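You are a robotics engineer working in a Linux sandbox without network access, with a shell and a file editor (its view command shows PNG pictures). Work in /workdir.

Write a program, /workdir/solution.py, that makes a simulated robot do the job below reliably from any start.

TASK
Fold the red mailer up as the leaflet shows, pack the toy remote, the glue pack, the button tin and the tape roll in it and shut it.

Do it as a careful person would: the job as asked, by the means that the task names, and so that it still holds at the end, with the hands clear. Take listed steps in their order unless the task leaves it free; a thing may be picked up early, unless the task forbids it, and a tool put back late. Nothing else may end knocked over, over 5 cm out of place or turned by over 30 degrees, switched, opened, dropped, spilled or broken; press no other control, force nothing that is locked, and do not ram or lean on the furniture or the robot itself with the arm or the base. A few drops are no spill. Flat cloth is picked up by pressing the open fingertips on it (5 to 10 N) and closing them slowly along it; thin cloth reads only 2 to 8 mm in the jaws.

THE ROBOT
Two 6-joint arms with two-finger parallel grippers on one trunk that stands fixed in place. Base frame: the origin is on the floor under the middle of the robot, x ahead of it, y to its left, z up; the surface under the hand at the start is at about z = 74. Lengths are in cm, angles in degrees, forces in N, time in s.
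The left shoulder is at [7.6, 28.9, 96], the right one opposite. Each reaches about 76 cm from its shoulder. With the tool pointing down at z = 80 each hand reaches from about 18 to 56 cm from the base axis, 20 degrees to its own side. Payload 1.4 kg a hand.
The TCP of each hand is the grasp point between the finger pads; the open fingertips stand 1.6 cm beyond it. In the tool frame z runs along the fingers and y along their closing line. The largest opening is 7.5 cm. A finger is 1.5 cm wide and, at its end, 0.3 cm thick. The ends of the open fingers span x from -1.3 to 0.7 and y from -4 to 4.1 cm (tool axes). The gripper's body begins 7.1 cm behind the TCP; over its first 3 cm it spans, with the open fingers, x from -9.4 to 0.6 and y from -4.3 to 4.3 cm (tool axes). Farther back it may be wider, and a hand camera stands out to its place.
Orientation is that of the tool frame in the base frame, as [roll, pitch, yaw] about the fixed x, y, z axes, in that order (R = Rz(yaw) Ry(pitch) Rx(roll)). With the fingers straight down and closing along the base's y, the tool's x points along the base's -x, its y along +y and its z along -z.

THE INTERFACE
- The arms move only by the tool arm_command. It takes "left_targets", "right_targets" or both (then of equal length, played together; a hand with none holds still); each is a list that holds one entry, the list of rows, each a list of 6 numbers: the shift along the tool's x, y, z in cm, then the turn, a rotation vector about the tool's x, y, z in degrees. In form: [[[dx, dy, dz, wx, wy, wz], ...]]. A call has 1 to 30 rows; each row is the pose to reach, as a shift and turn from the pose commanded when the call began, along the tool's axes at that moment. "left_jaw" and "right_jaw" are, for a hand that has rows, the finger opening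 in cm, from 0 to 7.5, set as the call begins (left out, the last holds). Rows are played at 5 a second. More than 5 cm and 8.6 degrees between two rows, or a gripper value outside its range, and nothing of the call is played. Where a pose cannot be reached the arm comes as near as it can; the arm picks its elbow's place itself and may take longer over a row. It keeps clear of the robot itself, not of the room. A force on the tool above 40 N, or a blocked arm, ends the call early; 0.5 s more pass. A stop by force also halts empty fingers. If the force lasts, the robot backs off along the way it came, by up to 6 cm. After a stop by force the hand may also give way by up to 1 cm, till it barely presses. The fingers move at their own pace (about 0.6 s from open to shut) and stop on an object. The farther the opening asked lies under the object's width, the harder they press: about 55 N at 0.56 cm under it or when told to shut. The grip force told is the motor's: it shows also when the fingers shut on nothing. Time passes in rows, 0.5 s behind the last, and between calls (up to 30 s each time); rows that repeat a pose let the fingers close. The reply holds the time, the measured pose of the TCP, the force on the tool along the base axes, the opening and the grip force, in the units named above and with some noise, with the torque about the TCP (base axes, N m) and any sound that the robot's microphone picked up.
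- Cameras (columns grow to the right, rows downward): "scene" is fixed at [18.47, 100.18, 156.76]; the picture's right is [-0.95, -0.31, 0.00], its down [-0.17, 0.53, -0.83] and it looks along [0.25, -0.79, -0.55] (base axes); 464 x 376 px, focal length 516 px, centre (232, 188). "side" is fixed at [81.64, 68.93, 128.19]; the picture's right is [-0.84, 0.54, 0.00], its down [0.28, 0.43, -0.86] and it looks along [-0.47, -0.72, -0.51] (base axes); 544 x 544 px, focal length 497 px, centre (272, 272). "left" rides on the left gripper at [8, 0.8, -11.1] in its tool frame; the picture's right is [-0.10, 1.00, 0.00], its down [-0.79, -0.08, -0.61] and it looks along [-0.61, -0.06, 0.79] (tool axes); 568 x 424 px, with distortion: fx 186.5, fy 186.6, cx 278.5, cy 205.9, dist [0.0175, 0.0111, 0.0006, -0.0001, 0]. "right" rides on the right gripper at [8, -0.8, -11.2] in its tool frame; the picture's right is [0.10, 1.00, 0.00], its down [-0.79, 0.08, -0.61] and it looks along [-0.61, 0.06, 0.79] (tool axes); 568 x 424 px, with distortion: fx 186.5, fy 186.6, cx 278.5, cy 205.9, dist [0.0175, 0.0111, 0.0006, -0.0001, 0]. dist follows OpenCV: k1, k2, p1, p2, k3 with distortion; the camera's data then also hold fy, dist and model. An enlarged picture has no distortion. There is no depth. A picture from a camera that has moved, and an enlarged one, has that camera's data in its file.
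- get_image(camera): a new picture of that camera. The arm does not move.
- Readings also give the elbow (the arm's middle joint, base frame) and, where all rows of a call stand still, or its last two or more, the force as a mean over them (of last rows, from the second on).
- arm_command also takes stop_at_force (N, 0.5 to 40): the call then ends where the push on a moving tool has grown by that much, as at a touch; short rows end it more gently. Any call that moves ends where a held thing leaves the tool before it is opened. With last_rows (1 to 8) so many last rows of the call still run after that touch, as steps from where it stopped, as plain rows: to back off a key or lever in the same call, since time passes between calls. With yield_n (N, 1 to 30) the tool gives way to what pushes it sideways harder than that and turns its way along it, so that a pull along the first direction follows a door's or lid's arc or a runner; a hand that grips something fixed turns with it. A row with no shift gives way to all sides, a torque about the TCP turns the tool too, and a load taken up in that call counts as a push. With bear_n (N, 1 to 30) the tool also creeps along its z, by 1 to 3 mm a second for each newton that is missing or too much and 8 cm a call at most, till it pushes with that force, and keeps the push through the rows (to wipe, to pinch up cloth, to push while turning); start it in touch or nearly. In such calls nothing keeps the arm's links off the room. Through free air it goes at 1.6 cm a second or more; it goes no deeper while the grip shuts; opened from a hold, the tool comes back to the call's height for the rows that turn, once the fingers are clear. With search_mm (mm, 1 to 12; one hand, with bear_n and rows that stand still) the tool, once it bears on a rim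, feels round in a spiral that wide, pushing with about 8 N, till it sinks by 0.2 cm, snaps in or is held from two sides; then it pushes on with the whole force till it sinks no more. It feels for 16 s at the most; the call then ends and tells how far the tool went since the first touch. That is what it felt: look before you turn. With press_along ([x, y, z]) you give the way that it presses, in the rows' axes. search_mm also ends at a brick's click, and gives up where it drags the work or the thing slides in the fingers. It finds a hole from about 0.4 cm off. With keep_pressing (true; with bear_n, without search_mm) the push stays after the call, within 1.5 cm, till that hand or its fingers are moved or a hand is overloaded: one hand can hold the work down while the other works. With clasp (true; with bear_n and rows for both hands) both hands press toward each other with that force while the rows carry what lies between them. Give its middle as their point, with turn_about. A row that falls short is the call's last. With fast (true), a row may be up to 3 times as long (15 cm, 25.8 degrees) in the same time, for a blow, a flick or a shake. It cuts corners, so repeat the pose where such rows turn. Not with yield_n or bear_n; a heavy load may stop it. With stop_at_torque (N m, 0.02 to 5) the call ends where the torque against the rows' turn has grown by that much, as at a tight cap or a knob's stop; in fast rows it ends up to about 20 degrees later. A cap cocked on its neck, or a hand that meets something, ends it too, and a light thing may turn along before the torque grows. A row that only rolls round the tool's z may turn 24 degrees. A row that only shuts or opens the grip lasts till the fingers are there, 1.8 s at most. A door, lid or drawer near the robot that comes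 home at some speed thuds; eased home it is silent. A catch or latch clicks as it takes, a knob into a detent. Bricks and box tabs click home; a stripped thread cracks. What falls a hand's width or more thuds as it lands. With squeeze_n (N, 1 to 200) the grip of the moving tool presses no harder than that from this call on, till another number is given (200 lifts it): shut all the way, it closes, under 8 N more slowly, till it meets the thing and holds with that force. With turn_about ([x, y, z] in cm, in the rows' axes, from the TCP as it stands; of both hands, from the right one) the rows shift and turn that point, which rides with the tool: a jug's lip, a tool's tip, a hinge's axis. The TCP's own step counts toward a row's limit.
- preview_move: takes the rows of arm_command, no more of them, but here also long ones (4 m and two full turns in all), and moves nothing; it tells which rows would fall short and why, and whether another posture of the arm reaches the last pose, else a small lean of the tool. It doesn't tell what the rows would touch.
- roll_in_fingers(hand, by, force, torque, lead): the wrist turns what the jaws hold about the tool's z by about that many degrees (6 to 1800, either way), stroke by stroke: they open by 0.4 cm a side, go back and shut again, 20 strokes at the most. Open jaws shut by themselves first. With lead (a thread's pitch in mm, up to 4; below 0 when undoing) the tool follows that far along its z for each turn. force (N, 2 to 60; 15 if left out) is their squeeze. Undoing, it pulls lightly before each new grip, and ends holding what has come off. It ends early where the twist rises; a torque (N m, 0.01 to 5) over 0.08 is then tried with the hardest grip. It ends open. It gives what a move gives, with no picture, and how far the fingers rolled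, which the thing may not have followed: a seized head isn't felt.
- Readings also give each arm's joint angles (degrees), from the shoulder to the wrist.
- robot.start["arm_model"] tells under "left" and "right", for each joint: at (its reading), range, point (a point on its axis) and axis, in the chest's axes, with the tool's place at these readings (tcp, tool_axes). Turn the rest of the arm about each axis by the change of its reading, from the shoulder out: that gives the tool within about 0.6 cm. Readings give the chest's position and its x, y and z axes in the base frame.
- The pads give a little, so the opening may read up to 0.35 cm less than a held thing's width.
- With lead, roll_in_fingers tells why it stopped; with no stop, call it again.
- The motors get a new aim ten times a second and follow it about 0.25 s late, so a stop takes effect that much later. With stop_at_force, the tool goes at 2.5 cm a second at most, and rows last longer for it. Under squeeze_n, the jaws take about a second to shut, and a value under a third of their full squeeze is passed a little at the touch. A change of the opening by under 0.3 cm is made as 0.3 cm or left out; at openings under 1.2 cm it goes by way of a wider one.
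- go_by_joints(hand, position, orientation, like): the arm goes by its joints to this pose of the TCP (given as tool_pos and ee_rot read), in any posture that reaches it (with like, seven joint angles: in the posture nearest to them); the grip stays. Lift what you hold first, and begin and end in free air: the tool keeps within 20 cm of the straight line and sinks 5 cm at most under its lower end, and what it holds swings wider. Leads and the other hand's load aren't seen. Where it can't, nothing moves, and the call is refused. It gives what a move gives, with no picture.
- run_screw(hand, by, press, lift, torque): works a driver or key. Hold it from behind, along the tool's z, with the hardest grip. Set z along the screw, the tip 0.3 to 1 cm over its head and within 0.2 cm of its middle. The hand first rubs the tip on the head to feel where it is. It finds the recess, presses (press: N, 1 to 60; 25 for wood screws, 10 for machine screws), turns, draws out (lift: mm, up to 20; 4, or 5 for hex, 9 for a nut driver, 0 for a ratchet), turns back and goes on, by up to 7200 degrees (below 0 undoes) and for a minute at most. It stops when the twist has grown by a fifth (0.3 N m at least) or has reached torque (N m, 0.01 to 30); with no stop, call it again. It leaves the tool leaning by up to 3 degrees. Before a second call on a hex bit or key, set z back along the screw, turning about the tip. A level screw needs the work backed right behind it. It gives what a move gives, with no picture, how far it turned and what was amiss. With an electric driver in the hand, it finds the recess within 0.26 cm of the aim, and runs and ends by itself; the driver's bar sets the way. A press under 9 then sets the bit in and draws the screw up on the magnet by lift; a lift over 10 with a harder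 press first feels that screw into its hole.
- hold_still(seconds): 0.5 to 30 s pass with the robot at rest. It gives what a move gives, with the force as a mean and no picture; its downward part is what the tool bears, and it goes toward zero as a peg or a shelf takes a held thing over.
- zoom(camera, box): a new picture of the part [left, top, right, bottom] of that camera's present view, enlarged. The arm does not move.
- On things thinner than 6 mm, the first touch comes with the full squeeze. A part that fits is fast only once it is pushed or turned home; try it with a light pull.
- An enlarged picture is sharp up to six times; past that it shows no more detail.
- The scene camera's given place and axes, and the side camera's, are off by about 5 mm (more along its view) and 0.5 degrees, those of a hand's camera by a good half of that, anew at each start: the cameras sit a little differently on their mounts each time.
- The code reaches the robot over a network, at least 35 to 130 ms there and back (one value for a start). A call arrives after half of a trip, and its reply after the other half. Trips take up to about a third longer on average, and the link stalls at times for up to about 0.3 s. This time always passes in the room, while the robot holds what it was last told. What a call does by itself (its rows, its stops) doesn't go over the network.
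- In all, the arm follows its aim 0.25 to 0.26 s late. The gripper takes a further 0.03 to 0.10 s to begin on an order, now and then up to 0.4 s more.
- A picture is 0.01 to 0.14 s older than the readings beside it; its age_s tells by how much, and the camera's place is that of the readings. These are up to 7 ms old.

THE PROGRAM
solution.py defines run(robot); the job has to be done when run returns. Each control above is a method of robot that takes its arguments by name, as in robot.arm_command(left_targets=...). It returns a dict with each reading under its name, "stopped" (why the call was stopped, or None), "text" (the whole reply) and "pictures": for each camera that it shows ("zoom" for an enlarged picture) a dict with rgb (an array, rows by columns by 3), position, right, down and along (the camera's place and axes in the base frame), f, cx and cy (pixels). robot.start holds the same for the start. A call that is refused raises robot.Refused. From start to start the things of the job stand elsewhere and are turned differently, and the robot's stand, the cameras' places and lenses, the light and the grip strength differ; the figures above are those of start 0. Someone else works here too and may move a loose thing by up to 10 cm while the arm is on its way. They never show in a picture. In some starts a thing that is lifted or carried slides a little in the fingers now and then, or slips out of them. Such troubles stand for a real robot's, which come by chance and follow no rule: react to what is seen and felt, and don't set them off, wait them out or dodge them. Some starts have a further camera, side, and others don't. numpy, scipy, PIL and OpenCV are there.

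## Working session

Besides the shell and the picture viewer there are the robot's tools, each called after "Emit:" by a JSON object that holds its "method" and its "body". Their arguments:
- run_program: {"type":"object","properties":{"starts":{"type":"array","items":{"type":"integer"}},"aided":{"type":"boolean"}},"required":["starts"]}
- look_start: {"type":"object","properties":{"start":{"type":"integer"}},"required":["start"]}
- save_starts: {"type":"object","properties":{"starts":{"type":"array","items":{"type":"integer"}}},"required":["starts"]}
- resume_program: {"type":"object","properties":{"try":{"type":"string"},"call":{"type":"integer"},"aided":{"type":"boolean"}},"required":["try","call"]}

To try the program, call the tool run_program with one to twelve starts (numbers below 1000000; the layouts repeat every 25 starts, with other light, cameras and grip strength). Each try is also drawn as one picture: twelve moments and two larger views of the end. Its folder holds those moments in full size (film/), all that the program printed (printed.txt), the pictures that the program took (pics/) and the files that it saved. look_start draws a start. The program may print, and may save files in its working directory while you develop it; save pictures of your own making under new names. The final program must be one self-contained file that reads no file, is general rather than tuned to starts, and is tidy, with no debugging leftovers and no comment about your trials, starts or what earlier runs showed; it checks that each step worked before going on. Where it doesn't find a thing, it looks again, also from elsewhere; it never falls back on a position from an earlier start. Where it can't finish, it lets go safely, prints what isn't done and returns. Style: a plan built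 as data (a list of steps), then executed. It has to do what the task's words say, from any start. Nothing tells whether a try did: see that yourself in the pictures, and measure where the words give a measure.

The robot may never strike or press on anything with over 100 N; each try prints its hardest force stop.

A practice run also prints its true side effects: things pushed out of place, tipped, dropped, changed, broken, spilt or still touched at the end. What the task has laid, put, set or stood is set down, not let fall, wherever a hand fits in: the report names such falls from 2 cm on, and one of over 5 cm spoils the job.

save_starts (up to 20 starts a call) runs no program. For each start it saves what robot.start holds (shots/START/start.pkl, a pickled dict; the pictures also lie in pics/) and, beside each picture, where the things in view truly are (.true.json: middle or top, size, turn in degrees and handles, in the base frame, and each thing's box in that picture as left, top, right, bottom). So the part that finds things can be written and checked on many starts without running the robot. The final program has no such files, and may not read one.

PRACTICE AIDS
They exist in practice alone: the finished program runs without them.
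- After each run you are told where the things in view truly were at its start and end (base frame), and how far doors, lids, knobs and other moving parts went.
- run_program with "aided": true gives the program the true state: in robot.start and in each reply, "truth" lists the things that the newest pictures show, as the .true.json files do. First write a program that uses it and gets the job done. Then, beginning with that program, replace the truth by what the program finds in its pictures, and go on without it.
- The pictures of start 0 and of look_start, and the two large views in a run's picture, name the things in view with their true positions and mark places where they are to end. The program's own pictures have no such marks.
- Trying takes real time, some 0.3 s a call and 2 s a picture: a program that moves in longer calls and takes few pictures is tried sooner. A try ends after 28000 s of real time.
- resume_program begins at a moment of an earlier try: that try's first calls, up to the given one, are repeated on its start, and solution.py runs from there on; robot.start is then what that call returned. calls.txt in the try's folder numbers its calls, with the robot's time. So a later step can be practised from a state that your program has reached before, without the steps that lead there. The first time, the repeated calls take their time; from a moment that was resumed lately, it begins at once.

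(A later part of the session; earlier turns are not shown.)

```bash
cd /workdir; cat src/e_job.py src/f_fold.py
```

```text
# ---------------------------------------------------------------- the job's state

OTHER = {'left': 'right', 'right': 'left'}
CAMERAS = ('scene', *SIDES)


class Job(Rig):
    """The robot, and what it knows of the mailer, the table and the goods."""

    def __init__(self, robot):
        super().__init__(robot)
        self.scene_picture, self.scene_errors = robot.start['pictures']['scene'], np.zeros(6)
        self.place = self.home = on_table(39, 0, -90)         # the mailer's frame, and where it is best worked on
        self.angles, self.loose = {}, set()                   # the folds, and those that are not fixed
        self.room = None                                      # how far each spot of the table is from anything else
        self.holder, self.grip = None, {}                     # the hand that holds the front wall, and where
        self.attempt = 0

    def target(self, side, point, spin=0, tilt=0, pitch=0, tip=TIP, push=(0, 0, 0), moment=(0, 0, 0)):
        """A hand's pose and push, given in the mailer's frame for the right hand and mirrored for the left.

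        The hand points down with its camera to the front, is spun about itself, tilted outward and pitched to the front."""
        turn = rot(X, pitch) @ rot(Y, tilt) @ rot(Z, spin)
        return self.aimed(side, point, turn @ -Z, turn @ -Y, tip, push, moment)

    def aimed(self, side, point, z, x, tip=TIP, push=(0, 0, 0), moment=(0, 0, 0)):
        """As target, with the tool's z and x axes given."""
        sign = self.arms[side].sign
        mirror, tip = np.array([sign, 1, 1]), np.multiply(tip, (1, sign, 1))
        R, force = aim(z * mirror, x * mirror), push * mirror
        moment = moment * mirror * sign + np.cross(R @ (tip - TIP), force)
        return self.place @ pose(point * mirror - R @ tip, R), np.append(self.place[:3, :3] @ force, self.place[:3, :3] @ moment)

    def parked(self, side, height=14):
        """Beside the mailer, with a good view of it."""
        return self.target(side, (24, -2, height), 0, 15, 10)

    def park(self, *sides):
        self.move({side: self.parked(side) for side in sides})

    def view(self, camera, picture=None):
        picture = picture or self.call('get_image', camera=camera)['pictures'][camera]
        if camera == 'scene':
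            return View(camera, picture, camera_pose(picture) @ nudge(self.scene_errors))
        arm = self.arms[camera]
        tool = camera_pose(picture) @ inv(arm.mount)
        return View(camera, picture, arm.now() @ inv(arm.read) @ tool @ nudge(arm.errors[12:18]) @ arm.mount)

    def scene_view(self):
        """The scene camera's picture of the mailer and its surroundings, enlarged."""
        whole = self.view('scene', self.scene_picture)
        pixels, sizes = whole.project(rim_points(self.place, self.angles, whole.place[:3, 3]))
        margin, size = 8 / sizes.mean(), np.array(whole.card.shape[::-1])
        low, high = np.clip(pixels.min(0) - margin, 0, size - 40), np.clip(pixels.max(0) + margin, 40, size)
        picture = self.call('zoom', camera='scene', box=[int(value) for value in (*low, *high)])['pictures']['zoom']
        turn = camera_pose(self.scene_picture)
        return View('scene', picture, turn @ nudge(self.scene_errors) @ inv(turn) @ camera_pose(picture))

    def locate(self, *unknown):
        """Looks where the mailer is and how its loose panels stand; the unknown ones may have turned far."""
        self.loose |= set(unknown) & set(MIDDLE_PANELS)
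        views = [self.scene_view(), *map(self.view, SIDES)]
        for rough in (0.5, 4):
            place, angles, agreement = fit_mailer(views, self.place, self.angles, sorted(self.loose), unknown, rough)
            if agreement > 0.6:
                break
        need(agreement > 0.45, 'the mailer is not seen as expected')
        self.place, self.angles = place, angles
        return views


# ---------------------------------------------------------------- getting ready

LOOKOUTS = [((22, -2, 16), 0, 10, 15), ((14, 6, 8), 0, 32, 0), ((13, -7, 7), 0, 34, -6), ((13, -2, 9), -35, 8, 8),
            ((12, 1, 12), 0, 12, 50), ((12, -4, 9), 40, 5, 20), ((11, -8, 8), 90, 38, 28), ((10, -3, 8), 90, 38, -18),
            ((10, 3, 17), 90, 26, 45), ((30, 2, 16), 45, 0, 20), ((24, -2, 14), 0, 15, 10)]
CELL = 0.5
GROUND = np.stack([*np.meshgrid(np.arange(10, 90, CELL), np.arange(-70, 70, CELL), indexing='ij'), np.full((160, 280), TABLE)], -1)


def calibrate(job, sightings):
    """Fits the blank's place and the errors of the arms and cameras to the sightings; returns their misfits."""
    arm_spread = np.r_[[2] * 6, 0.01, 0.05, 0.1, 0.5, 1, 0.01, [0.3] * 6, [0.15] * 3, [0.2] * 3]
    spread = np.r_[3, 3, 5, 0.5, 0.5, 0.9, 0.5, 0.5, 0.5, 0.4, 0.4, 0.4, 1, 1.5, 0.3, arm_spread, arm_spread]

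    def unpack(z):
        shift, scene, trunk, *arms = np.split(z * spread, [3, 9, 15, 39])
        return shifted(job.place, shift), scene, {side: USUAL_ERRORS + own + np.r_[np.zeros(18), trunk] for side, own in zip(SIDES, arms)}

    def misfits(z):
        blank, scene, errors = unpack(z)
        for camera, given, q, seen, weights in sightings:
            if camera == 'scene':
                place = given @ nudge(scene)
            else:
                arm = job.arms[camera]
                place = arm.true_pose(q, errors[camera]) @ given @ nudge(errors[camera][12:18]) @ arm.mount
            off = inv(blank @ seen) @ place
            yield weights @ np.append(off[:3, 3], rotvec(off[:3, :3]))

    z = least_squares(lambda z: np.concatenate([*misfits(z), z]), np.zeros(len(spread)), loss='soft_l1', f_scale=2, max_nfev=15).x
    sizes = [np.linalg.norm(misfit) for misfit in misfits(z)]
    job.place, job.scene_errors, errors = unpack(z)
    for side, arm in job.arms.items():
        arm.errors = errors[side]
        arm.goal = arm.now()
    return sizes


def map_room(job, views):
    """For each spot of the table, its distance from the table's edge and from all things but the blank."""
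    wood, other = np.zeros((2, *GROUND.shape[:2]), np.float32)
    for view in views:
        pixels, sizes = view.project(GROUND)
        weight = sample(view.clear, pixels) * (sizes * view.focal[0] > 4) / np.maximum(sizes, 0.2)
        tint = np.diff(np.log(sample(view.colour, pixels) + 5), axis=2)
        usual = np.median(tint[(weight > 2) & (np.linalg.norm(GROUND - job.place[:3, 3], axis=2) < 28)], axis=0)
        like = np.linalg.norm(tint - usual, axis=2) < 0.16
        wood += weight * like
        other += weight * ~like
    free = (wood > np.maximum(other, 1)).astype(np.uint8)
    cells = (rim_points(job.place, {}, 99 * Z)[:, 1::-1] - GROUND[0, 0, 1::-1]) / CELL
    for outline in np.split(np.round(cells).astype(np.int32), PANEL_STARTS):
        cv2.polylines(cv2.fillPoly(free, [outline], 1), [outline], True, 1, 3)
    x, y = GROUND[..., 0], GROUND[..., 1]
    votes = np.sign(wood - other) * (x < 42) * (abs(y) < 35)
    edge, slope = max(((edge, slope) for edge in np.arange(12, 42, CELL / 2) for slope in np.arange(-0.1, 0.101, 0.01)),
                      key=lambda line: votes[x > line[0] + line[1] * y].sum())
    job.room = cv2.distanceTransform(cv2.medianBlur(free, 5) * (x > edge + slope * y), cv2.DIST_L2, 5) * CELL


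def room_at(job, points):
    return sample(job.room, (points[:, 1::-1] - GROUND[0, 0, 1::-1]) / CELL + 0.5)


def survey(job):
    """Looks at the flat blank from many sides, which shows both where it lies and where the hands truly are."""
    sightings, views = [], []
    for number, lookout in enumerate(LOOKOUTS):
        blank, job.place = job.place, on_table(39, 0, -90)
        job.move({side: job.target(side, *lookout) for side in SIDES}, dict.fromkeys(SIDES, 0), hold=1)
        pictures = {camera: job.call('get_image', camera=camera)['pictures'][camera] for camera in (SIDES if number else CAMERAS)}
        seen = [job.view(camera, picture) for camera, picture in pictures.items()]
        job.place = blank if number else find_blank(seen)
        for view in seen:
            place, weights, agreement = sight(view, job.place)
            given, arm = camera_pose(pictures[view.camera]), job.arms.get(view.camera)
            if agreement > 0.7:
                given = inv(arm.forward(arm.q)[0]) @ given @ inv(arm.mount) if arm else given
                sightings.append((view.camera, given, arm and arm.q, place, weights))
                views.append((view, place))
        if number == 0:
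            need(len(sightings) > 1, 'the blank is not found')
            calibrate(job, sightings)
    misfits = calibrate(job, sightings)
    need(len(sightings) > 1.5 * len(LOOKOUTS) and np.percentile(misfits, 85) < 6, 'the pictures of the blank disagree')
    for view, place in views:
        view.place = job.place @ place
    map_room(job, [view for view, _ in views])


def best_place(job):
    """The place, square before the robot, where both hands reach all of the blank and it has most room."""
    points = np.array([(u, v, 1.5) for u, v in RIM[::2] if v > -5.6] + [(s * 24, v, 1.5) for s in (-1, 1) for v in (-2, 0, 2)])

    def cost(x, y, yaw):
        crowding = np.maximum(0, points[:, 2] - room_at(job, at(on_table(x, y, yaw), points)))
        return (x - 39.5) ** 2 + 0.2 * y ** 2 + 0.3 * (yaw + 90) ** 2 + 30 * crowding.max() ** 2 + (crowding ** 2).sum()

    places = [(x, y, yaw) for x in np.arange(37.5, 43, 0.5) for y in range(-6, 7) for yaw in (-94, -92, -90, -88)
              if abs(y) + 1.7 * abs(x - 39.2) < 6.6]
    return on_table(*min(places, key=lambda place: cost(*place)))


def square_up(job):
    """Slides the blank with a fingertip of each hand to where it is worked on."""
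    job.home, pull = best_place(job), 3.6
    job.locate()
    for _ in range(6):
        if near(job.place, job.home, 0.6, 2):
            return
        paths, slide, before = {}, job.home @ inv(job.place), job.place
        for side, arm in job.arms.items():
            v = np.clip(arm.sign * wrap(-90 - heading(job.place)) / 6, -4, 4)
            down, over = (job.target(side, (15, v, height), 0, 10, 5)[0] for height in (CARD, 5))
            way = at(slide @ down, TIP) - at(down, TIP)
            press, drag = np.r_[-7 * Z, 0, 0, 0], np.r_[-7 * Z + pull * unit(way), 0, 0, 0]
            paths[side] = [over, down, (down, press), (down, drag), (slide @ down, drag), (slide @ down, press), slide @ down, slide @ over]
        job.move({side: path[0] for side, path in paths.items()}, dict.fromkeys(SIDES, 0))
        job.move({side: path[1:] for side, path in paths.items()}, step=1)
        job.place = job.home
        job.move({side: job.target(side, (17, 0, 11), 0, 12, 10) for side in SIDES})
        job.locate()
        start, end, goal = (at(place, [(-15, 0, 0), (15, 0, 0)]).ravel() for place in (before, job.place, job.home))
        pull = np.clip(pull + 0.6 * (goal - end) @ unit(goal - start), 1.5, 5.5)
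    need(near(job.place, job.home, 1.5, 5), 'the blank does not slide')

# ---------------------------------------------------------------- folding the tray
# Panels and points are named as for the right hand.

SIDE_WALL = {'front ear': 90, 'back ear': 90, 'outer': 90, 'top': 82, 'inner': 98}
SPRUNG_WALL = {'outer': 50, 'top': 47, 'inner': 62}


def panel(name, **angles):
    """The pose of a panel in the mailer's frame at these angles of the folds."""
    def full(name):
        return name if name in MIDDLE_PANELS else 'right ' + name.replace('_', ' ')

    return panel_poses(np.eye(4), {full(key): angle for key, angle in angles.items()})[full(name)]


def spring(angle):
    """The moment (N cm) that holds a long crease when it is first bent to this angle."""
    return min(0.55 * angle + 5, 1.1 * angle)


def withdrawn(target, distance):
    return target[0] @ pose([0, 0, -distance])


def pinch(job, side, target, what, **options):
    """Shuts the fingers on one layer of card."""
    job.move({side: target}, {side: 0}, hold=3, **options)
    need(0.1 < job.arms[side].width < 0.9, f'the {side} hand missed the {what}')


def on_floor(job, side, height=CARD, force=0, brace=(0, 0)):
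    """The shut fingers on the floor panel, braced against the other hand's push."""
    return job.target(side, (-1, -3.5, height), 0, 38, -8, push=(-brace[0], -brace[1], -force))


def pin_floor(job, side):
    if job.holder != 'floor':
        job.move({side: [on_floor(job, side, 9), on_floor(job, side, 1.5)]}, {side: 0})
        job.move({side: [on_floor(job, side), on_floor(job, side, force=20)]}, step=1)
        job.holder = 'floor'


def overhangs(job):
    """Whether the front wall reaches over the table's edge, where a finger gets under it as it lies."""
    return not room_at(job, at(job.place, [(u, -9.2, 0) for u in (-5, 0, 5)])).any()


def lift_ear(job, side):
    """Catches the cut edge of the front ear with one fingertip and bends the ear up, so that a finger fits under it."""
    helper, ear, opening, edge, length = OTHER[side], side + ' front ear', 4.5, 15.35, 4.85

    def finger(u, z, inward=0, down=0):
        return job.target(side, (u, -7.4, z), 0, 15, -3, (0, -opening / 2, 1.6), (-inward, 0, -down))

    def arc(angle, force):
        return finger(edge - length + length * cos(angle), length * sin(angle), force * cos(angle), force * sin(angle) / 2)

    def pinned(brace=0):
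        return on_floor(job, helper, force=20, brace=(brace, 0))

    if overhangs(job):
        return
    job.move({side: finger(edge + 3, 8)}, {side: opening})
    pin_floor(job, helper)
    for force in (4, 3.5, 4.5, 3, 5, 4):
        job.locate()
        job.move({side: finger(edge + 1.2, 1)})
        job.move({side: [finger(edge + 0.85, 0), finger(edge + 0.75, 0, 0, 1.5), finger(edge, 0, 2, 1.5), finger(edge, 0, force, 1.5),
                         finger(edge, 0, force, 1)], helper: [pinned()] * 3 + [pinned(force / 2)]}, step=0.4, hold=1)
        job.move({side: [arc(angle, force) for angle in (1, 2.5, 5, 9, 14, 20, 26, 32)]}, hold=1)
        job.angles[ear] = 16
        job.locate(ear)
        job.move({side: [arc(28, 0.5 * force), arc(26, 0), finger(edge + 1.5, 2.5), finger(edge + 3, 6)],
                  helper: [pinned(force / 3), pinned()]}, step=0.8)
        job.angles[ear] = 10 if job.angles[ear] > 22 else 0
        if job.angles[ear]:
            return
    raise Failed('the ear stays flat')


def lift_front(job, side):
    """Pinches the lifted ear and bends the front wall up by it, so that a finger fits under the wall."""
    ear = side + ' front ear'

    def scoop(u, z, force=0):
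        return job.target(side, (u, -8.2, z), 0, 36, -5, (0, -1.3, 1.6), (-force, 0, -force))

    def held(wall, angle, share=0):
        T, moment = panel('front_ear', front=wall, front_ear=angle), share * spring(wall) / 2
        return job.aimed(side, at(T, (12.7, -8.2, CARD / 2)), T[:3, :3] @ -X, T[:3, :3] @ -Y,
                         push=moment / 2.8 * np.array([0, sin(wall), cos(wall)]), moment=-moment * X)

    if job.angles.get('front', 0) > 10 or overhangs(job):
        return
    pin_floor(job, OTHER[side])
    job.move({side: [scoop(18.5, 6), scoop(16.9, 1.8)]}, {side: 2.6})
    job.move({side: [scoop(16.6, 1.5), scoop(16.2, 0.2), scoop(15.6, 0.2, 1), scoop(14.9, 0.2, 1)]}, step=0.4)
    job.move({side: [scoop(14.2, 0.7), held(0, 50)]}, step=0.6)
    pinch(job, side, held(0, 50), 'ear')
    job.move({side: [held(wall, 50 + wall / 2.2, 1) for wall in np.linspace(0, 35, 7)]}, hold=3)
    job.move({side: [held(25, 55, 0.5), held(15, 45), held(15, 35)]})
    job.move({side: [held(15, 35)] * 2 + [withdrawn(held(15, 35), 4), job.target(side, (16, -9, 8), 45, 36, 15)]}, {side: 2.6})
    job.angles.update({'front': 15, ear: 33})
    job.locate('front')
    need(job.angles['front'] > 8, 'the front wall stays flat')


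def on_wall(job, side, angle=89, press=0, moment=0, up=0, brace=(0, 0)):
    """The hand that holds the front wall at an angle, and with it presses the mailer on the table."""
    u, tilt, radius = job.grip[side]
    point = (u, -5.4 - radius * cos(angle), CARD / 2 + radius * sin(angle) + up)
    return job.target(side, point, 90, tilt, 90 - angle, (0.6, 0, 1.6), (-brace[0], brace[1], -press), (-moment, 0, 0))


def scoop_front(job, side):
    """Gets one finger under the front wall, lifts it and shuts on it."""
    helper, pitch = OTHER[side], 30

    def finger(v, z, opening, push=(0, 0), u=5.5):
        return job.target(side, (u, v, z), 90, 44, pitch, (0.6, opening / 2, 1.6), (0, *push))

    def under(angle, opening, depth, share=1):
        across, along = share * 0.75 * spring(angle) / 5.75, share * np.interp(angle, (20, 45), (2.2, 0))
        return finger(-5.4 - 5.75 * cos(angle) + depth * sin(pitch), 5.75 * sin(angle) - depth * cos(pitch), opening,
                      (across * sin(angle) + along * cos(angle), across * cos(angle) - along * sin(angle)))

    pin_floor(job, helper)
    job.move({side: [finger(-10.5, 8, 4, u=12), finger(-11.5, 6, 4), finger(-12.2, 3, 4)]}, {side: 4})
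    for _ in range(3):
        angle = job.angles.get('front', 0)
        depth, opening = (2.55, 2.8) if angle > 27 else (2.2, 5.5) if overhangs(job) else ((5.75 * sin(angle) - 0.5) / cos(pitch), 4)
        low = min(0.5, 5.75 * sin(angle) - depth * cos(pitch))
        job.move({side: [finger(-12.2, 2.2, opening), finger(-11.9, low, opening), under(angle, opening, depth, 0)]}, {side: opening}, step=0.7)
        job.move({side: [under(lifted, opening, depth) for lifted in np.linspace(angle + 3, 60 if angle > 27 else 68, 6)],
                  helper: on_floor(job, helper, force=20, brace=(0, 3))}, step=0.6, hold=3)
        if angle > 27:
            break
        job.move({side: [under(45, opening, depth, 0.6), under(30, opening, depth, 0.2), under(24, opening, depth, 0), finger(-12.2, 2.2, opening)],
                  helper: on_floor(job, helper, force=20)}, step=0.7)
        job.angles['front'] = 36
        job.locate('front')
    job.grip[side] = (5.5, 44, 3.2)
    pinch(job, side, on_wall(job, side, 60, 3, 35), 'front wall', step=0.6)
    job.move({helper: [on_floor(job, helper), on_floor(job, helper, 11), job.parked(helper)], side: on_wall(job, side, 60, 8, 35)})
    job.holder = side


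def stand_front(job, side):
    """Bends the front wall well past upright, so that it springs back to stand by itself."""
    if job.angles.get('front', 0) < 55:
        scoop_front(job, side)
    else:
        hold_wall(job, side)
    top = max(angle for angle in range(90, 143) if angle == 90 or job.arms[side].solve(on_wall(job, side, angle)[0])[2] > 3)
    job.move({side: [on_wall(job, side, angle, 12, spring(angle) + 12 * 3.2 * cos(angle)) for angle in np.linspace(70, top, 6)]})
    job.wait(25)
    job.move({side: [on_wall(job, side, angle, 8, 1.3 * (angle - 84)) for angle in (top - 16, 105, 85)]})
    job.move({side: on_wall(job, side, 85)}, {side: 2.5}, hold=2)
    job.angles.update({'front': 83, side + ' front ear': 3})
    job.locate('front')
    need(job.angles['front'] > 72, 'the front wall does not stand')
    job.move({side: on_wall(job, side, 85)}, hold=1)
    pinch(job, side, on_wall(job, side, 85), 'front wall')
    job.move({side: on_wall(job, side, 88, 8)})
    job.angles['front'] = 88


def hold_wall(job, side, press=8, moment=0):
    """Has this hand hold the front wall, and the other one let go of it."""
    if job.holder != side:
        job.grip[side], angle = (7, 38, 3.2), job.angles['front']
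        job.move({side: [on_wall(job, side, angle, up=9), on_wall(job, side, angle, up=4)]}, {side: 3})
        job.move({side: on_wall(job, side, angle)}, step=1.5)
        pinch(job, side, on_wall(job, side, angle), 'front wall')
        release_wall(job)
    job.move({side: on_wall(job, side, 89, press, moment)})
    job.holder, job.angles['front'] = side, 89


def release_wall(job):
    side, job.holder = job.holder, None
    if side in SIDES:
        job.move({side: on_wall(job, side)})
        job.move({side: [on_wall(job, side)] * 2 + [on_wall(job, side, up=5), on_wall(job, side, up=9),
                                                    job.target(side, (16, -6, 14), 70, 30, 8), job.parked(side)]}, {side: 3})


def fold_front_ear(job, side):
    """Pinches the front ear and bends it far enough to spring back square."""
    ear = side + ' front ear'

    def held(angle, height=2.3, moment=0):
        T = panel('front_ear', front=88, front_ear=angle)
        return job.aimed(side, at(T, (14.3, -5.4 - height, CARD / 2)), T[:3, :3] @ (0.2, 1, 0), T[:3, :3] @ -X, moment=moment * Z)

    hold_wall(job, OTHER[side])
    job.locate(ear)
    start = job.angles[ear] + 11
    job.move({side: held(start, 11)}, {side: 4.5})
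    job.move({side: held(start)}, step=2)
    pinch(job, side, held(start), 'front ear')
    job.move({side: [held(angle, moment=angle / 18) for angle in np.linspace(start, 157, 9)]}, turn=8, hold=5)
    kept = job.arms[side].width > 0.1
    job.move({side: [held(angle) for angle in np.linspace(157, 88, 5)]}, turn=8)
    job.move({side: [held(88), held(88), held(88, 11), job.target(side, (18, 1, 12), 0, 25, 5)]}, {side: 3.5})
    job.angles[ear] = 86 if kept else 45
    job.locate()
    need(kept, 'the front ear slipped out of the fingers')


def fold_back_ear(job, side):
    """While the other hand lifts the blank, slips the shut fingers under the back ear; then turns the ear over."""
    helper, ear = OTHER[side], side + ' back ear'

    def under(angle, radius=3.4):
        force = min(angle, 150) / 60
        return job.target(side, at(panel('back_ear', back_ear=angle), (10.5 + radius, 7.4, -CARD)), 0, np.interp(angle, (15, 120), (40, 5)), 8,
                          push=(-force * sin(angle), 0, force * cos(angle)))

    hold_wall(job, helper)
    job.move({side: [job.target(side, (17.5, 7.4, 11), 0, 30, 8), job.target(side, (17.5, 7.4, 2), 0, 40, 8)],
              helper: [on_wall(job, helper, 86), on_wall(job, helper, 84, up=3)]}, {side: 0})
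    job.move({side: [job.target(side, (16.8, 7.4, 0.7), 0, 40, 8), under(15)]}, step=0.8)
    job.move({helper: [on_wall(job, helper, 84), on_wall(job, helper, 92, 10, 15)]}, step=1)
    job.move({side: [under(angle) for angle in np.linspace(15, 163, 11)]}, step=1, turn=4, hold=5)
    job.move({side: [under(140), under(115), under(90), under(75), under(75, 9)]}, step=1.5)
    job.park(side)
    job.angles.update({ear: 86, 'front': 91})
    job.locate(ear)
    need(job.angles[ear] > 55, 'the back ear springs back too far')
    job.angles[ear] = 87


def on_strip(job, side, u, z, tilt, outward=0, down=0):
    """The fingers at the middle of the strip that makes the side wall."""
    return job.target(side, (u, -0.5, z), 0, tilt, np.interp(u, (14, 19), (33, 0)), push=(outward, 0, -down))


def loosen_strip(job, side):
    """While the other hand lifts the blank, gets under the side strip and bends it up, so that its end stays off the table."""
    helper, outer = OTHER[side], side + ' outer'

    def path(*rows):
        return [on_strip(job, side, *row) for row in rows]

    hold_wall(job, helper)
    job.move({side: path((24.5, 11, 40), (24.5, 2, 40)), helper: [on_wall(job, helper, 86), on_wall(job, helper, 84, up=4)]}, {side: 0})
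    job.move({side: path((23.5, 1.2, 40), (21.3, 1.1, 40))}, step=0.8)
    job.move({helper: [on_wall(job, helper, 84), on_wall(job, helper, 90, 12, 10)]}, step=1)
    job.move({side: path((20.3, 3, 40, -0.3, -1), (19, 4.6, 40, -0.6, -1), (18.3, 5.3, 40, -0.8, -1))}, step=0.8, hold=2)
    job.angles.update({'front': 90, outer: 18, side + ' top': 24, side + ' inner': 14})
    job.locate(outer)
    lifted = job.angles[outer] > 2
    job.move({side: path((19, 4, 40), (20.5, 2.2, 40), (21.5, 1.1, 40), (24.5, 1.6, 40), (25, 9, 35))}, step=1.2)
    job.park(side)
    job.angles.update({outer: 5 * lifted, side + ' top': 7 * lifted, side + ' inner': 0})
    need(lifted, 'the side strip stays flat')


def recentre(job):
    """Carries the mailer by its front wall back to its place if it has crept away."""
    side = job.holder
    job.locate()
    if not near(job.place, job.home, 0.7, 2):
        lifted = on_wall(job, side, 86, up=1.5)
        job.place = blend(job.place, job.home, 1.15)
        job.move({side: [lifted, on_wall(job, side, 86, up=1.5), on_wall(job, side, 86), on_wall(job, side, 89, 8)]}, step=0.6, turn=2)
        job.locate()


def on_back_ear(job, side, angle, pitch, press=0, moment=0, brace=0, out=0):
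    """The hand that holds the back wall at an angle by its folded ear."""
    _, v, z = at(panel('back', back=angle), (0, 8.1, 2.65)) + out * np.array([0, -sin(pitch), cos(pitch)])
    return job.target(side, (10.5, v, z), 0, 0, pitch, push=(-brace, 0, -press), moment=(moment + press * (v - 5.4), 0, 0))


def take_back_ear(job, side, angle, pitch):
    job.move({side: [on_back_ear(job, side, angle, pitch + 14, out=9), on_back_ear(job, side, angle, pitch + 4, out=4)]}, {side: 3})
    job.move({side: on_back_ear(job, side, angle, pitch)}, step=1.5)
    pinch(job, side, on_back_ear(job, side, angle, pitch), 'back ear')


def turn_back(job, side, start, end, pitch):
    job.move({side: [on_back_ear(job, side, angle, pitch + angle - start, 8 + angle / 22, 0.6 * spring(angle))
                     for angle in np.linspace(start, end, 8)]}, hold=3)
    job.angles['back'] = end


def raise_back(job, side):
    """One hand turns the back wall half up by its ear, the other takes over and holds it upright."""
    helper = OTHER[side]
    hold_wall(job, helper)
    take_back_ear(job, side, 0, 2)
    turn_back(job, side, 0, 41, 2)
    release_wall(job)
    job.loose |= {'lid', 'tuck'}
    job.locate('back')
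    take_back_ear(job, helper, 41, -4)
    job.move({helper: on_back_ear(job, helper, 41, -4, 8, 17), side: on_back_ear(job, side, 41, 43)})
    job.move({side: [on_back_ear(job, side, 41, 43, out=out) for out in (0, 0, 5)] + [job.target(side, (18, -2, 12), 0, 20, 20), job.parked(side)]}, {side: 3})
    turn_back(job, helper, 41, 88, -4)
    job.holder = 'back'
    job.locate('back')
    need(job.angles['back'] > 78, 'the back wall is not upright')


def close_side(job, side):
    """Pushes the side strip up, rolls it over the ears with one finger, pinches the two walls together and seats their tabs."""
    helper, arm, clicks = OTHER[side], job.arms[side], job.clicks

    def path(*rows):
        return [on_strip(job, side, *row) for row in rows]

    def holding(brace):
        if job.holder == 'back':
            return on_back_ear(job, helper, 88, 43, 12, 32, brace)
        return on_wall(job, helper, 89, 12, 8, brace=(brace, 0))

    if job.angles.get(side + ' outer', 0) < 30:
        job.move({side: path((25, 9, 35), (24.3, 2, 40), (23.4, 0.7, 40), (21.3, 0.7, 40)), helper: holding(0)}, {side: 0}, step=2)
        job.move({side: path((19.5, 3.8, 40, -0.5, -1), (16.6, 6.5, 35, -1.3, -0.9), (13.6, 7.8, 22, -1.5, -0.5), (11.2, 8.4, 8, -1.5)),
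                  helper: holding(1)}, step=0.8, turn=5)
        job.move({side: path((11, 8.4, 4, -1.5))}, {side: 3}, hold=2)
        job.move({side: path((10.3, 7.5, 4, -1.5, 2), (9.9, 6.5, 4, -1.5, 4), (9.9, 5.7, 4, -1.5, 8), (9.9, 5.3, 4, -1.5, 8),
                             (9.9, 4, 0, 0.5, 4))}, step=0.1)
    else:
        job.move({side: path((17, 12, 33), (13, 6.2, 33)), helper: holding(0)}, {side: 7.5}, step=2)
        job.move({side: path((9.5, 7, 36), (8, 7.3, 38, -1.5)), helper: holding(1)}, step=0.8)
        job.move({side: path((10.1, 6.2, 42, -1.5))}, {side: 2.2}, step=0.8, hold=2)
        job.move({side: path((10, 5.4, 22, -1.5, 3), (10, 4.2, 0, -0.5, 4))}, step=0.1, turn=2)
    job.move({side: path((9.9, 2.2, 0, 1.5, 2.5))}, step=0.2, hold=2)
    for _ in range(4):
        for squeeze in (2, 7, 11, 16, 24, 200):
            job.move({side: path((10.45, 2, 0)), helper: holding(0)}, {side: 0}, step=0.25, hold=8 if squeeze < 8 else 3, squeeze_n=squeeze)
            if arm.width < 1.03:
                break
        if squeeze > 2:
            job.move({side: path((10.45, 1.8, 0, 0, min(1.6 * squeeze, 20)), (10.45, 1, 0, 0, min(2.2 * squeeze, 26)), (10.45, 1.4, 0, 0, 4))}, step=0.15)
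        job.move({side: path((10.45, 1.4, 0))}, {side: 3}, hold=2, squeeze_n=200)
        if squeeze == 2 or job.clicks > clicks:
            break
    job.move({side: path((10.45, 8.5, 0))}, step=2)
    job.move({side: path((10.35, 8.5, 0))}, {side: 0}, hold=2)
    job.move({side: path((10.35, 6.2, 0), (10.35, 6.15, 0, 0, 10))}, step=0.7, hold=3)
    job.move({side: path((10.35, 6.2, 0), (10.35, 9, 0))}, step=1)
    job.move({side: [job.target(side, (17, -3, 12), 0, 12, 25), job.parked(side)]})
    job.angles.update({f'{side} {name}': angle for name, angle in (SIDE_WALL if job.clicks > clicks else SPRUNG_WALL).items()})
    need(job.clicks > clicks, 'the tabs of the side wall did not click home')
    job.angles.update(front=88, back=88)
    job.locate()


def leave_back(job, side):
    """This hand takes the front wall, and the other lets go of the back ear."""
    helper = OTHER[side]
    job.holder = None
    hold_wall(job, side, 12, 8)
    job.move({helper: on_back_ear(job, helper, 88, 43)})
    job.move({helper: [on_back_ear(job, helper, 88, 43, out=out) for out in (0, 0, 6)] + [job.target(helper, (19, -2, 12), 0, 20, 25), job.parked(helper)]}, {helper: 3})
    job.locate()


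def finish_tray(job):
    release_wall(job)
    job.angles.update(front=90, back=90)
    job.loose -= {'front', 'back'}
    job.locate()
```

```bash
cd /workdir; cat src/h_pack.py src/i_shut.py src/y_plan.py; cat dev/dbg.py dev/exp.py dev/mk.sh dev/rs.sh dev/lg.sh
```

```text
# ---------------------------------------------------------------- packing

# name: (size, place in the tray)
GOODS = {'toy remote': ((14, 4, 1.8), (0, 2.55)), 'glue pack': ((5.8, 2.6, 2), (0, -1.9)),
         'tape roll': ((4.1, 4.1, 1.9), (5.95, -1.95)), 'button tin': ((3.9, 3.9, 2), (6, -1.95))}


def grip_pose(point, bearing, lean, roll=0):
    """The fingertips at a point, leaning from the vertical toward a bearing."""
    ahead = np.array([cos(bearing), sin(bearing), 0])
    R = rot(ahead, roll) @ aim(ahead * sin(lean) - Z * cos(lean), -ahead)
    return pose(point - R @ TIP, R)


def body_room(T):
    """How far the hand's camera and wrist stay from the robot's trunk."""
    points = at(T, [(10, 1.9, -13.4), (10, -1.9, -13.4), (10, 1.9, -10.6), (10, -1.9, -10.6), (-4.4, 0, -19.7)])
    return min(np.maximum(points[:, 0] - 16.8, points[:, 2] - 86.3).min(), (np.hypot(points[:, 0] - 6, abs(points[:, 1]) - 30) - 5.5).min())


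def choose_grip(arm, size, point, yaw):
    outward, options = math.degrees(math.atan2(point[1] + 30 * arm.sign, point[0] - 6)), []
    if size[0] == size[1]:
        ways = [(outward + turn, False) for turn in range(-60, 61, 15)]
    else:
        ways = [(yaw + turn, turn % 180 == 0) for turn in range(0, 360, 180 if size[0] > 7 else 90)]
    for bearing, across in ways:
        for lean in range(0 if size[0] > 7 else 21, 50, 3):
            for roll in (0, -7, 7, -14, 14):
                T = grip_pose(point, bearing, lean, roll)
                if all(arm.inverse(U)[1] > 5 and body_room(U) > 1 for U in (T, T @ pose([0, 0, -5]), pose([0, 0, 3]) @ T)):
                    options.append((lean + 3 * abs(roll) + abs(wrap(bearing - outward)) / 10 + 8 * across, bearing, lean, roll, across))
    need(options, 'it is out of reach')
    return min(options)[1:]


def pack(job, name):
    size, (u, v) = GOODS[name]
    foot, yaw = job.find(name)
    side = 'left' if foot[1] > 0 else 'right'
    arm, point = job.arms[side], foot + 0.75 * Z
    bearing, lean, roll, across = choose_grip(arm, size, point, yaw)
    long, wide = size[:2] if across else size[1::-1]
    T = grip_pose(point, bearing, lean, roll)
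    job.move({side: [pose([0, 0, 5]) @ T @ pose([0, 0, -5]), T @ pose([0, 0, -5])]}, {side: 7.5}, hold=1)
    foot, yaw = job.find(name, side)
    point = foot + 0.75 * Z
    bearing, lean, roll, across = choose_grip(arm, size, point, yaw)
    T = grip_pose(point, bearing, lean, roll)
    job.move({side: T @ pose([0, 0, -5])}, {side: min(7.5, wide + 2.5)})
    job.move({side: T}, step=1.2, hold=1)
    job.move({side: T}, {side: 0}, hold=5, squeeze_n=10)
    held = arm.width
    need(held > wide - 0.7, 'the hand missed it')
    level = grip_pose(point, 0, lean)[:3, :3].T
    sole = TIP + level @ (0, 0, -0.75)
    corners = sole + np.array([(i * long / 2, j * wide / 2, 0) for i in (-1, 1) for j in (-1, 1)]) @ level.T * (0.8 if size[0] == size[1] else 1)
    way = (90, lean, 22 if size[0] > 7 else 0) if across else (0, -8 if u else 0, 21)

    def carried(v, z, u=u):
        P = job.target(side, (u, v, z), *way, tip=sole * (1, arm.sign, 1))[0]
        return pose([0, 0, TABLE + z - at(P, corners)[:, 2].min()]) @ P

    vs = (-0.5, 0.4, 1.6) if across else (-3.8, -2.5, -2.4)
    job.move({side: [pose([0, 0, 3]) @ T, pose([0, 0, 8]) @ T, carried(-6, 9, 26), carried(-5, 9, u + 5), carried(vs[0], 8.5)]})
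    need(arm.width > held - 0.5, 'it slipped out')
    job.find(name, side)
    job.move({side: [carried(vs[1], 6.3), carried(vs[2], 2.5), carried(v, 0.7), carried(v, 0.3), (carried(v, 0.3), np.r_[-1.5 * Z, 0, 0, 0])]}, step=1, hold=1)
    job.move({side: carried(v, 0.3)}, {side: max(held, wide) + 0.7}, hold=3, squeeze_n=200)
    job.move({side: [carried((v + vs[2]) / 2, 2.5), carried(vs[1], 6.3), carried(vs[0], 8.5)]}, step=1.5)
    job.move({side: [carried(-5, 9, u + 5), carried(-6, 9, 24), job.parked(side)]})
    job.locate()

# ---------------------------------------------------------------- shutting

def offset(job, side, target, shift):
    """A target's pose, shifted along the mailer's axes."""
    return pose(job.place[:3, :3] @ np.multiply(shift, (job.arms[side].sign, 1, 1))) @ target[0]


def fold_wing(job, side):
    """Turns the lid's wing in with the shut fingers, far enough that it springs back to just inside the side wall."""
    wing = side + ' wing'

    def behind(angle, share=1):
        force = share * min(1 + angle / 60, 3.3)
        T, marks = panel('wing', back=90, lid=5 * force * cos(angle), wing=angle), (0, 20, 45, 70, 90, 130, 170)
        return job.target(side, at(T, (13.05, 15.3, -0.45)), 0, np.interp(angle, marks, (35, 35, 35, 35, 30, 15, 5)),
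                          np.interp(angle, marks, (0, 5, 22, 39, 52, 58, 62)), push=force * T[:3, 2])

    hold_wall(job, OTHER[side], 14, 8)
    job.locate(wing)
    start = behind(-22, 0)
    job.move({side: [offset(job, side, start, (5, -8, 3)), offset(job, side, start, (4, 0, 2)), start]}, {side: 0})
    job.move({side: [behind(angle) for angle in (*range(0, 151, 15), 160, 172)]}, step=0.8, turn=5, hold=1)
    job.wait(6)
    job.move({side: [behind(150, 0.7), behind(125, 0.4), behind(100, 0), behind(80, 0), job.target(side, (16, -2, 12), 0, 30, 35)]}, step=1.2)
    job.park(side)
    job.angles[wing] = 100
    job.locate(wing)
    need(job.angles[wing] > 90, 'the wing springs back too far')


def crease_tuck(job, side):
    """Pinches the tuck flap and bends it as far as the wings allow."""
    helper = OTHER[side]

    def held(tuck, lid, tuck_moment=0, lid_moment=0, out=0):
        force = (tuck_moment - lid_moment) / 10.47
        point = at(panel('tuck', back=90, lid=lid, tuck=tuck), (2.5 + out * sin(30), 24.27 + out * cos(30), CARD / 2))
        return job.target(side, point, 90, 30, lid + tuck, push=force * np.array([0, cos(lid), sin(lid)]),
                          moment=(tuck_moment + 2.6 * force * cos(tuck)) * X)

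    def moment(angle):
        return math.copysign(min(0.36 * abs(angle), 9 + 0.085 * abs(angle)), angle)

    hold_wall(job, helper, 14, 8)
    job.locate('lid', 'tuck')
    tuck, lid = job.angles['tuck'], job.angles['lid']
    job.move({side: [offset(job, side, held(tuck, lid, out=6), (4, -8, 0)), held(tuck, lid, out=6)]}, {side: 4.5})
    job.move({side: held(tuck, lid)}, step=1.5)
    pinch(job, side, held(tuck, lid), 'tuck flap')
    stages = ((10, 0), (25, 0), (40, -3), (55, -8), (70, -14), (85, -20), (100, -29), (112, -37), (122, -45))
    job.move({side: [held(tuck, lid, moment(tuck), moment(lid)) for tuck, lid in stages],
              helper: on_wall(job, helper, 89, 14, 8, brace=(0, -1.5))}, turn=6, hold=2)
    job.wait(6)
    job.move({side: [held(100, -35, 9, -5), held(75, -15, 0, 3), held(72, 3, 0, 8), held(73, -6)], helper: on_wall(job, helper, 89, 10, 8)})
    job.move({side: [held(73, -6)] * 2 + [held(73, -6, out=6), job.target(side, (14, 0, 22), 90, 30, 20), job.parked(side)]}, {side: 4})
    release_wall(job)
    job.angles.update(front=90, lid=-8, tuck=66)
    job.locate('lid', 'tuck')
    need(job.angles['tuck'] > 40, 'the tuck flap springs back too far')


def cage_tuck(job, side):
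    """Bends the tuck flap down with one fingertip until flap and lid stand as a wedge between the open fingers, and pinches that."""
    lid, tuck = job.angles['lid'], job.angles['tuck']
    share = np.interp(lid, (-10, 45), (0, 1))
    lids = lid + (1 - share) * np.array([0, 4, 13, 23, 31]) + share * np.array([0, 3, 4, 3, 2])
    pitches = (1 - share) * np.array([22, 18, 12, 8, 5]) + share * 31

    def finger(lid, tuck, pitch, radius=3.3, beyond=0, down=0, opening=5.3):
        point = at(panel('tuck', back=90, lid=lid, tuck=tuck), (1.5, 21.67 + radius, 0)) + beyond * np.array([0, sin(pitch), -cos(pitch)])
        return job.target(side, point, 90, 24, pitch, (0.6, opening / 2, 1.6), (0, 0, -down))

    start = finger(lid, tuck, pitches[0])
    job.move({side: [offset(job, side, start, shift) for shift in ((14, -3, 4), (0, 0, 4), (0, 0, 1.2))]}, {side: 5.3}, squeeze_n=200)
    job.move({side: [start, finger(lids[1], 86, pitches[1], down=1.5), finger(lids[2], 98, pitches[2], down=2.5),
                     finger(lids[3], 102, pitches[3], 4.5, down=2), finger(lids[4], 108, pitches[4], 5.08, 0.8, 2)]}, step=0.7)
    job.move({side: finger(lids[4] + 1, 112, pitches[4] - 2, 5.08, 0.6, 1.5, 5)}, {side: 0}, hold=3, squeeze_n=12)
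    need(2.4 < job.arms[side].width < 5.2, 'the lid slipped out of the pinch')


def shut_lid(job, side):
    """Swings the pinched lid down until its flap is inside the front wall; the other hand takes over and presses it home."""
    helper, arm, end = OTHER[side], job.arms[side], 71

    def on_lid(lid, force=0, over=0, u=6):
        return job.target(helper, at(panel('lid', back=90, lid=lid), (u, 18.7, -0.25)) + over * Z, 0, 38, 5, push=(0, 0, -force))

    job.move({helper: [job.target(helper, (18, -2, 18), 0, 30, 5), job.target(helper, (10, -1, 14), 0, 38, 5)]}, {helper: 0})
    cage_tuck(job, side)
    grasp = inv(job.place) @ arm.now()
    _, v, z = at(grasp, (0, -arm.sign * arm.width / 2, 1.6))
    start = math.degrees(math.atan2(5.4 - v, z - 5.95))

    def swung(lid, press=0, out=0):
        T = job.place @ about(np.array([0, 5.4, 5.95]), X, lid - start) @ grasp @ pose([0, 0, -out])
        return T, np.r_[press * (job.place[:3, :3] @ (0, 0.7 * sin(lid), -1)), 0, 0, 0]

    first, second = np.linspace(start, end, 4)[1:3]
    job.move({side: [swung(lid, 2) for lid in (first, second, end)],
              helper: [on_lid(first, over=3, u=9), on_lid(second, over=2, u=7), on_lid(end - 1)]}, step=2.5, turn=7.5)
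    job.move({side: [swung(end + 1, out=out) for out in (0.3, 1, 2.5, 6)], helper: [on_lid(end + more, 4) for more in (3, 6, 10, 14)]},
             {side: arm.width + 0.5}, step=0.8, squeeze_n=200)
    job.move({helper: [on_lid(90, 5), on_lid(90, 10)], side: job.target(side, (8, -8, 14), 90, 30, 30)}, step=1.5, hold=2)
    job.wait(6)
    job.move({helper: [on_lid(90), on_lid(90, over=5), job.parked(helper)], side: job.parked(side)})
    job.wait(3)
    job.angles.update(lid=89, tuck=91)
    job.locate('lid', 'tuck')
    need(job.angles['lid'] > 84, 'the lid springs open')

# ---------------------------------------------------------------- the plan

PLAN = [
    ('find the blank and calibrate the hands on it', survey),
    ('square the blank up', square_up),
    ('lift the right front ear', lift_ear, 'right'),
    ('lift the front wall', lift_front, 'right'),
    ('stand the front wall up', stand_front, 'right'),
    ('fold the left front ear in', fold_front_ear, 'left'),
    ('fold the left back ear in', fold_back_ear, 'left'),
    ('loosen the left side', loosen_strip, 'left'),
    ('put the blank straight', recentre),
    ('fold the right front ear in', fold_front_ear, 'right'),
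    ('fold the right back ear in', fold_back_ear, 'right'),
    ('loosen the right side', loosen_strip, 'right'),
    ('put the blank straight', recentre),
    ('raise the back wall', raise_back, 'right'),
    ('roll the right side wall in', close_side, 'right'),
    ('let go of the back wall', leave_back, 'right'),
    ('roll the left side wall in', close_side, 'left'),
    ('let go of the tray', finish_tray),
    ('pack the toy remote', pack, 'toy remote'),
    ('pack the glue pack', pack, 'glue pack'),
    ('pack the tape roll', pack, 'tape roll'),
    ('pack the button tin', pack, 'button tin'),
    ('fold the left wing in', fold_wing, 'left'),
    ('fold the right wing in', fold_wing, 'right'),
    ('crease the tuck flap', crease_tuck, 'right'),
    ('shut the lid', shut_lid, 'right'),
]

import pickle, os, sys, time, traceback
from PIL import Image
np.set_printoptions(precision=2, suppress=True, linewidth=200)
TNAME = {'front wall': 'front', 'back wall': 'back', 'lid': 'lid', 'tuck flap': 'tuck'}
for _s in SIDES:
    for _a, _b in (('front ear', 'front ear'), ('back ear', 'back ear'), ('outer wall', 'outer'), ('wall top', 'top'), ('inner wall', 'inner'), ('lid wing', 'wing')): TNAME[_s + ' ' + _a] = _s + ' ' + _b
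SHORT = lambda n: ''.join(w[0] for w in n.split()).upper() if ' ' in n else n
LOG = []
def say(*a): LOG.append(' '.join(map(str, a))); open('log.txt', 'a').write(LOG[-1] + '\n')
def caller():
    f = sys._getframe(2); out = []
    while f and f.f_code.co_name not in ('drive', 'run'):
        if f.f_code.co_name not in ('move', 'play', 'call', 'park', 'pinch', 'locate'): out.append('%s:%d' % (f.f_code.co_name, f.f_lineno - f.f_code.co_firstlineno))
        f = f.f_back
    return '<'.join(out)
class Dev(Job):
    snaps = True
    def __init__(s, robot):
        Job.__init__(s, robot); s.calls = 0; s.ang = {}; s.things = {}; s.trueM = None; s.gauge = np.eye(4); s.lags = []; s.pics = []; s.t = 0
        s.fixed = {k: {a: b for a, b in c.items() if a != 'rgb'} for k, c in robot.start['pictures'].items() if k in ('scene', 'side')}; s.absorb(robot.start)
    def absorb(s, r):
        t = r.get('truth') or []
        for x in t:
            old = s.things.get(x['name'])
            if old and x['name'] in GOODS and np.linalg.norm(np.subtract(old['centre'], x['centre'])) > 1.5 and min(a.width for a in s.arms.values()) < 9: say('   moved', x['name'], old['centre'], '->', x['centre'], x['yaw'], x['tilt'])
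            s.things[x['name']] = x
            if x['name'] == 'red mailer': s.trueM = pose([*x['centre'][:2], TABLE], rot(Z, x['yaw'])); s.lift = (x['centre'][2] - 74.15, x['tilt'])
        s.ang.update({TNAME[x['name'][11:]]: x['now'] for x in t if 'now' in x})
    def call(s, name, **kw):
        r = Job.call(s, name, **kw); s.calls += 1; s.absorb(r); s.t = r.get('t', s.t)
        if 'left_tool_pos' in r:
            for line in r['text'].split('\n'):
                key = line.split(':')[0]
                if not (key.startswith(('left_', 'right_', 'chest')) or key == 't' or 'joints allow' in key or not key): say('  !! call', s.calls, caller(), line[:170])
            s.lags.append({k: dict(call=s.calls, told=a.inverse(a.told)[0], read=a.inverse(a.read)[0], head=a.heading.copy(), push=a.push, plan=a.planned) for k, a in s.arms.items()})
        return r
    def row(s, arm, goal, push):
        T = Job.row(s, arm, goal, push)
        if arm.margin < 0: say('  IK', caller(), arm.side, 'margin %.0f' % arm.margin, arm.planned.round(0))
        return T
    def state(s):
        if s.trueM is None: return ''
        D = inv(s.place) @ s.gauge @ s.trueM
        return ' '.join('%s=%.0f' % (SHORT(k), s.ang[k]) for k in PANELS if abs(s.ang.get(k, 0)) >= 1.5 and (k in s.loose or abs(s.ang[k] - s.angles.get(k, 0)) > 2.5)) + ' d(%.1f %.1f %.0f)' % (D[0, 3], D[1, 3], heading(D)) + (' up%.1f/%d' % s.lift if s.lift[0] > 0.25 or s.lift[1] > 1 else '')
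    def snap(s, name, p=(0, 0, 4), size=44):
        cam = 'side' if 'side' in s.fixed else 'scene'; c = s.fixed[cam]; q = at(inv(camera_pose(c)) @ s.place, p); u, v = c['cx'] + c['f'] * q[0] / q[2], c['cy'] + c['f'] * q[1] / q[2]; h = size * c['f'] / q[2] / 2
        W, H = 2 * c['cx'], 2 * c['cy']
        r = s.call('zoom', camera=cam, box=[int(max(0, u - h)), int(max(0, v - h * H / W)), int(min(W, u + h)), int(min(H, v + h * H / W))])
        Image.fromarray(r['pictures']['zoom']['rgb']).save('s%03d_%s.jpg' % (s.calls, name), quality=88)
    def move(s, paths, *a, **k):
        who = caller()
        try: Job.move(s, paths, *a, **k)
        finally:
            near = [x for x in paths if at(s.arms[x].goal, TIP)[2] < TABLE + 8 or s.arms[x].push.any() or 'tuck' in who or 'lid' in who]
            if s.snaps and near and not who.startswith(('survey', 'square_up')): s.snap(who.split('<')[0].replace(':', '_'))
            if not who.startswith('survey'): say('  [%d %s]' % (s.calls, who), s.state() if s.snaps and near else '', *['|%s e%s w%.2f' % (x[0], (at(inv(s.place) @ s.arms[x].now(), TIP) - at(inv(s.place) @ s.arms[x].goal, TIP)).round(1).tolist(), s.arms[x].width) for x in paths])
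    def locate(s, *unknown):
        before = (s.place, dict(s.angles), sorted(s.loose | set(unknown)), unknown); s.seen = []
        try: return Job.locate(s, *unknown)
        finally:
            pickle.dump(dict(views=s.seen, before=before, after=(s.place, dict(s.angles)), true=(s.gauge @ s.trueM if s.trueM is not None else None, dict(s.ang)), things=s.things, gauge=s.gauge, arms={k: (a.now(), a.width, a.q) for k, a in s.arms.items()}), open('v%03d.pkl' % s.calls, 'wb'))
            say('  <%d locate %s t=%.0f> (%.1f %.1f %.0f) ag %.2f' % (s.calls, caller(), s.t, *s.place[:2, 3], heading(s.place), AG[-1] if AG else 0), s.state(), '| err', *['%s%+.0f' % (SHORT(k), s.angles.get(k, 0) - s.ang.get(k, 0)) for k in before[2] if abs(s.angles.get(k, 0) - s.ang.get(k, 0)) > 1.5])
    def keep(s, tag, name):
        pickle.dump(dict(views=s.seen, name=name, things=s.things, gauge=s.gauge, place=s.place, angles=s.angles, arms={k: (a.now(), a.width, a.q) for k, a in s.arms.items()}), open('%s%03d.pkl' % (tag, s.calls), 'wb'))
    def find(s, name, side=None):
        s.seen = []
        if side: s.view(side); s.keep('h', name)
        elif name in ('toy remote', 'button tin'):
            for point, lean in (((40, 30, TABLE + 18), 10), ((44, 44, TABLE + 18), 32)):
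                s.move({k: grip_pose(np.multiply(point, (1, -a.sign, 1)), 0, lean) for k, a in s.arms.items()}, dict.fromkeys(SIDES, 0), hold=1)
                for k in SIDES: s.view(k)
            s.view('scene'); s.keep('g', name); s.park(*SIDES)
        x = s.things[name]; return at(s.gauge, np.array(x['centre']) - Z * GOODS[name][0][2] / 2), x['yaw'] + heading(s.gauge)
    def mark(s, name):
        s.wait(0.5); d = {k: v for k, v in s.__dict__.items() if k not in ('robot', 'seen')}; pickle.dump({**d, "arms": {k: a.__dict__ for k, a in s.arms.items()}}, open("state_%s.pkl" % name, "wb"))
AG = []; _fit_mailer = fit_mailer; _calibrate = calibrate; _View = View; CUR = []
def fit_mailer(*a, **k): r = _fit_mailer(*a, **k); AG.append(r[2]); return r
class View(_View):
    def __init__(v, camera, picture, place):
        _View.__init__(v, camera, picture, place)
        if CUR and hasattr(CUR[0], 'seen') and picture is not CUR[0].scene_picture: CUR[0].seen.append((camera, picture, place))
def calibrate(job, sightings):
    t = time.time(); r = _calibrate(job, sightings)
    if len(sightings) > 4:
        if job.trueM is not None:
            a = np.subtract(*(job.things['red mailer %s inner wall' % k]['centre'] for k in SIDES[::-1])) if all('red mailer %s inner wall' % k in job.things for k in SIDES) else job.trueM[:3, 0]
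            job.gauge = job.place @ inv(on_table(*job.trueM[:2, 3], math.degrees(math.atan2(a[1], a[0]))))
        say('  cal', len(sightings), 'misfit med %.1f max %.1f' % (np.median(r), max(r)), 'gauge', at(job.gauge, (40, 0, 74)) - (40, 0, 74), '%.1f' % heading(job.gauge), 't %.1f' % (time.time() - t))
        pickle.dump(dict(sightings=sightings, views=job.seen, place=job.place, things=job.things, gauge=job.gauge, errors={k: a.errors for k, a in job.arms.items()}, start=job.robot.start), open('cal.pkl', 'wb'))
    return r
def resume(robot, path):
    G = Dev.__new__(Dev); G.__dict__.update(pickle.load(open(path, 'rb'))); G.robot = robot
    for k, d in list(G.arms.items()): G.arms[k] = Arm.__new__(Arm); G.arms[k].__dict__.update(d)
    return G
def drive(job, first=0, last=99):
    if not hasattr(job, 'home'): job.home = best_place(job)
    CUR[:] = [job]; job.seen = []
    try:
        for n, (what, step, *args) in list(enumerate(PLAN))[first:last + 1]:
            if n > first: job.mark('%02d' % n)
            say('== %d %s call %d t %.0f' % (n, what, job.calls, job.t)); step(job, *args)
        job.mark('%02d' % (n + 1)); say('== end call', job.calls); print('done', n, 't %.0f' % job.t)
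    except Exception as e:
        say(traceback.format_exc(limit=-2)); print('step', n, what, 'call', job.calls, repr(e)); job.snap('failed')
    pickle.dump(job.lags, open('lags.pkl', 'wb'))
def run(robot):
    drive(Dev(robot))
#!/bin/bash
cd /workdir; cat src/[a-y]_*.py dev/dbg.py dev/${1:-exp.py} > solution.py; python3 -c "import ast;ast.parse(open('/workdir/solution.py').read())"
#!/bin/bash
# rs.sh run start saved-step [first [last]] : build a resume program, print the call to resume from
cd /workdir; printf "def run(robot):\n    drive(resume(robot, '/workdir/runs/$1_start$2/state_%02d.pkl'), ${4:-$3}, ${5:-99})\n" $3 > dev/exp_r.py; bash dev/mk.sh exp_r.py; grep "^== $3 " runs/$1_start$2/log.txt
#!/bin/bash
# lg.sh run start [from-step [to-step]] : compact log
f=/workdir/runs/$1_start$2/log.txt
awk -v a=${3:-0} -v b=${4:-99} '/^== [0-9]/{n=$2} n>=a && n<=b' $f | sed 's/<[a-z_]*:[0-9]*//g; s/, / /g; s/-0\.0\b/0/g; s/\b0\.0\b/0/g; s/\b0\././g' | cut -c1-${W:-170}
```

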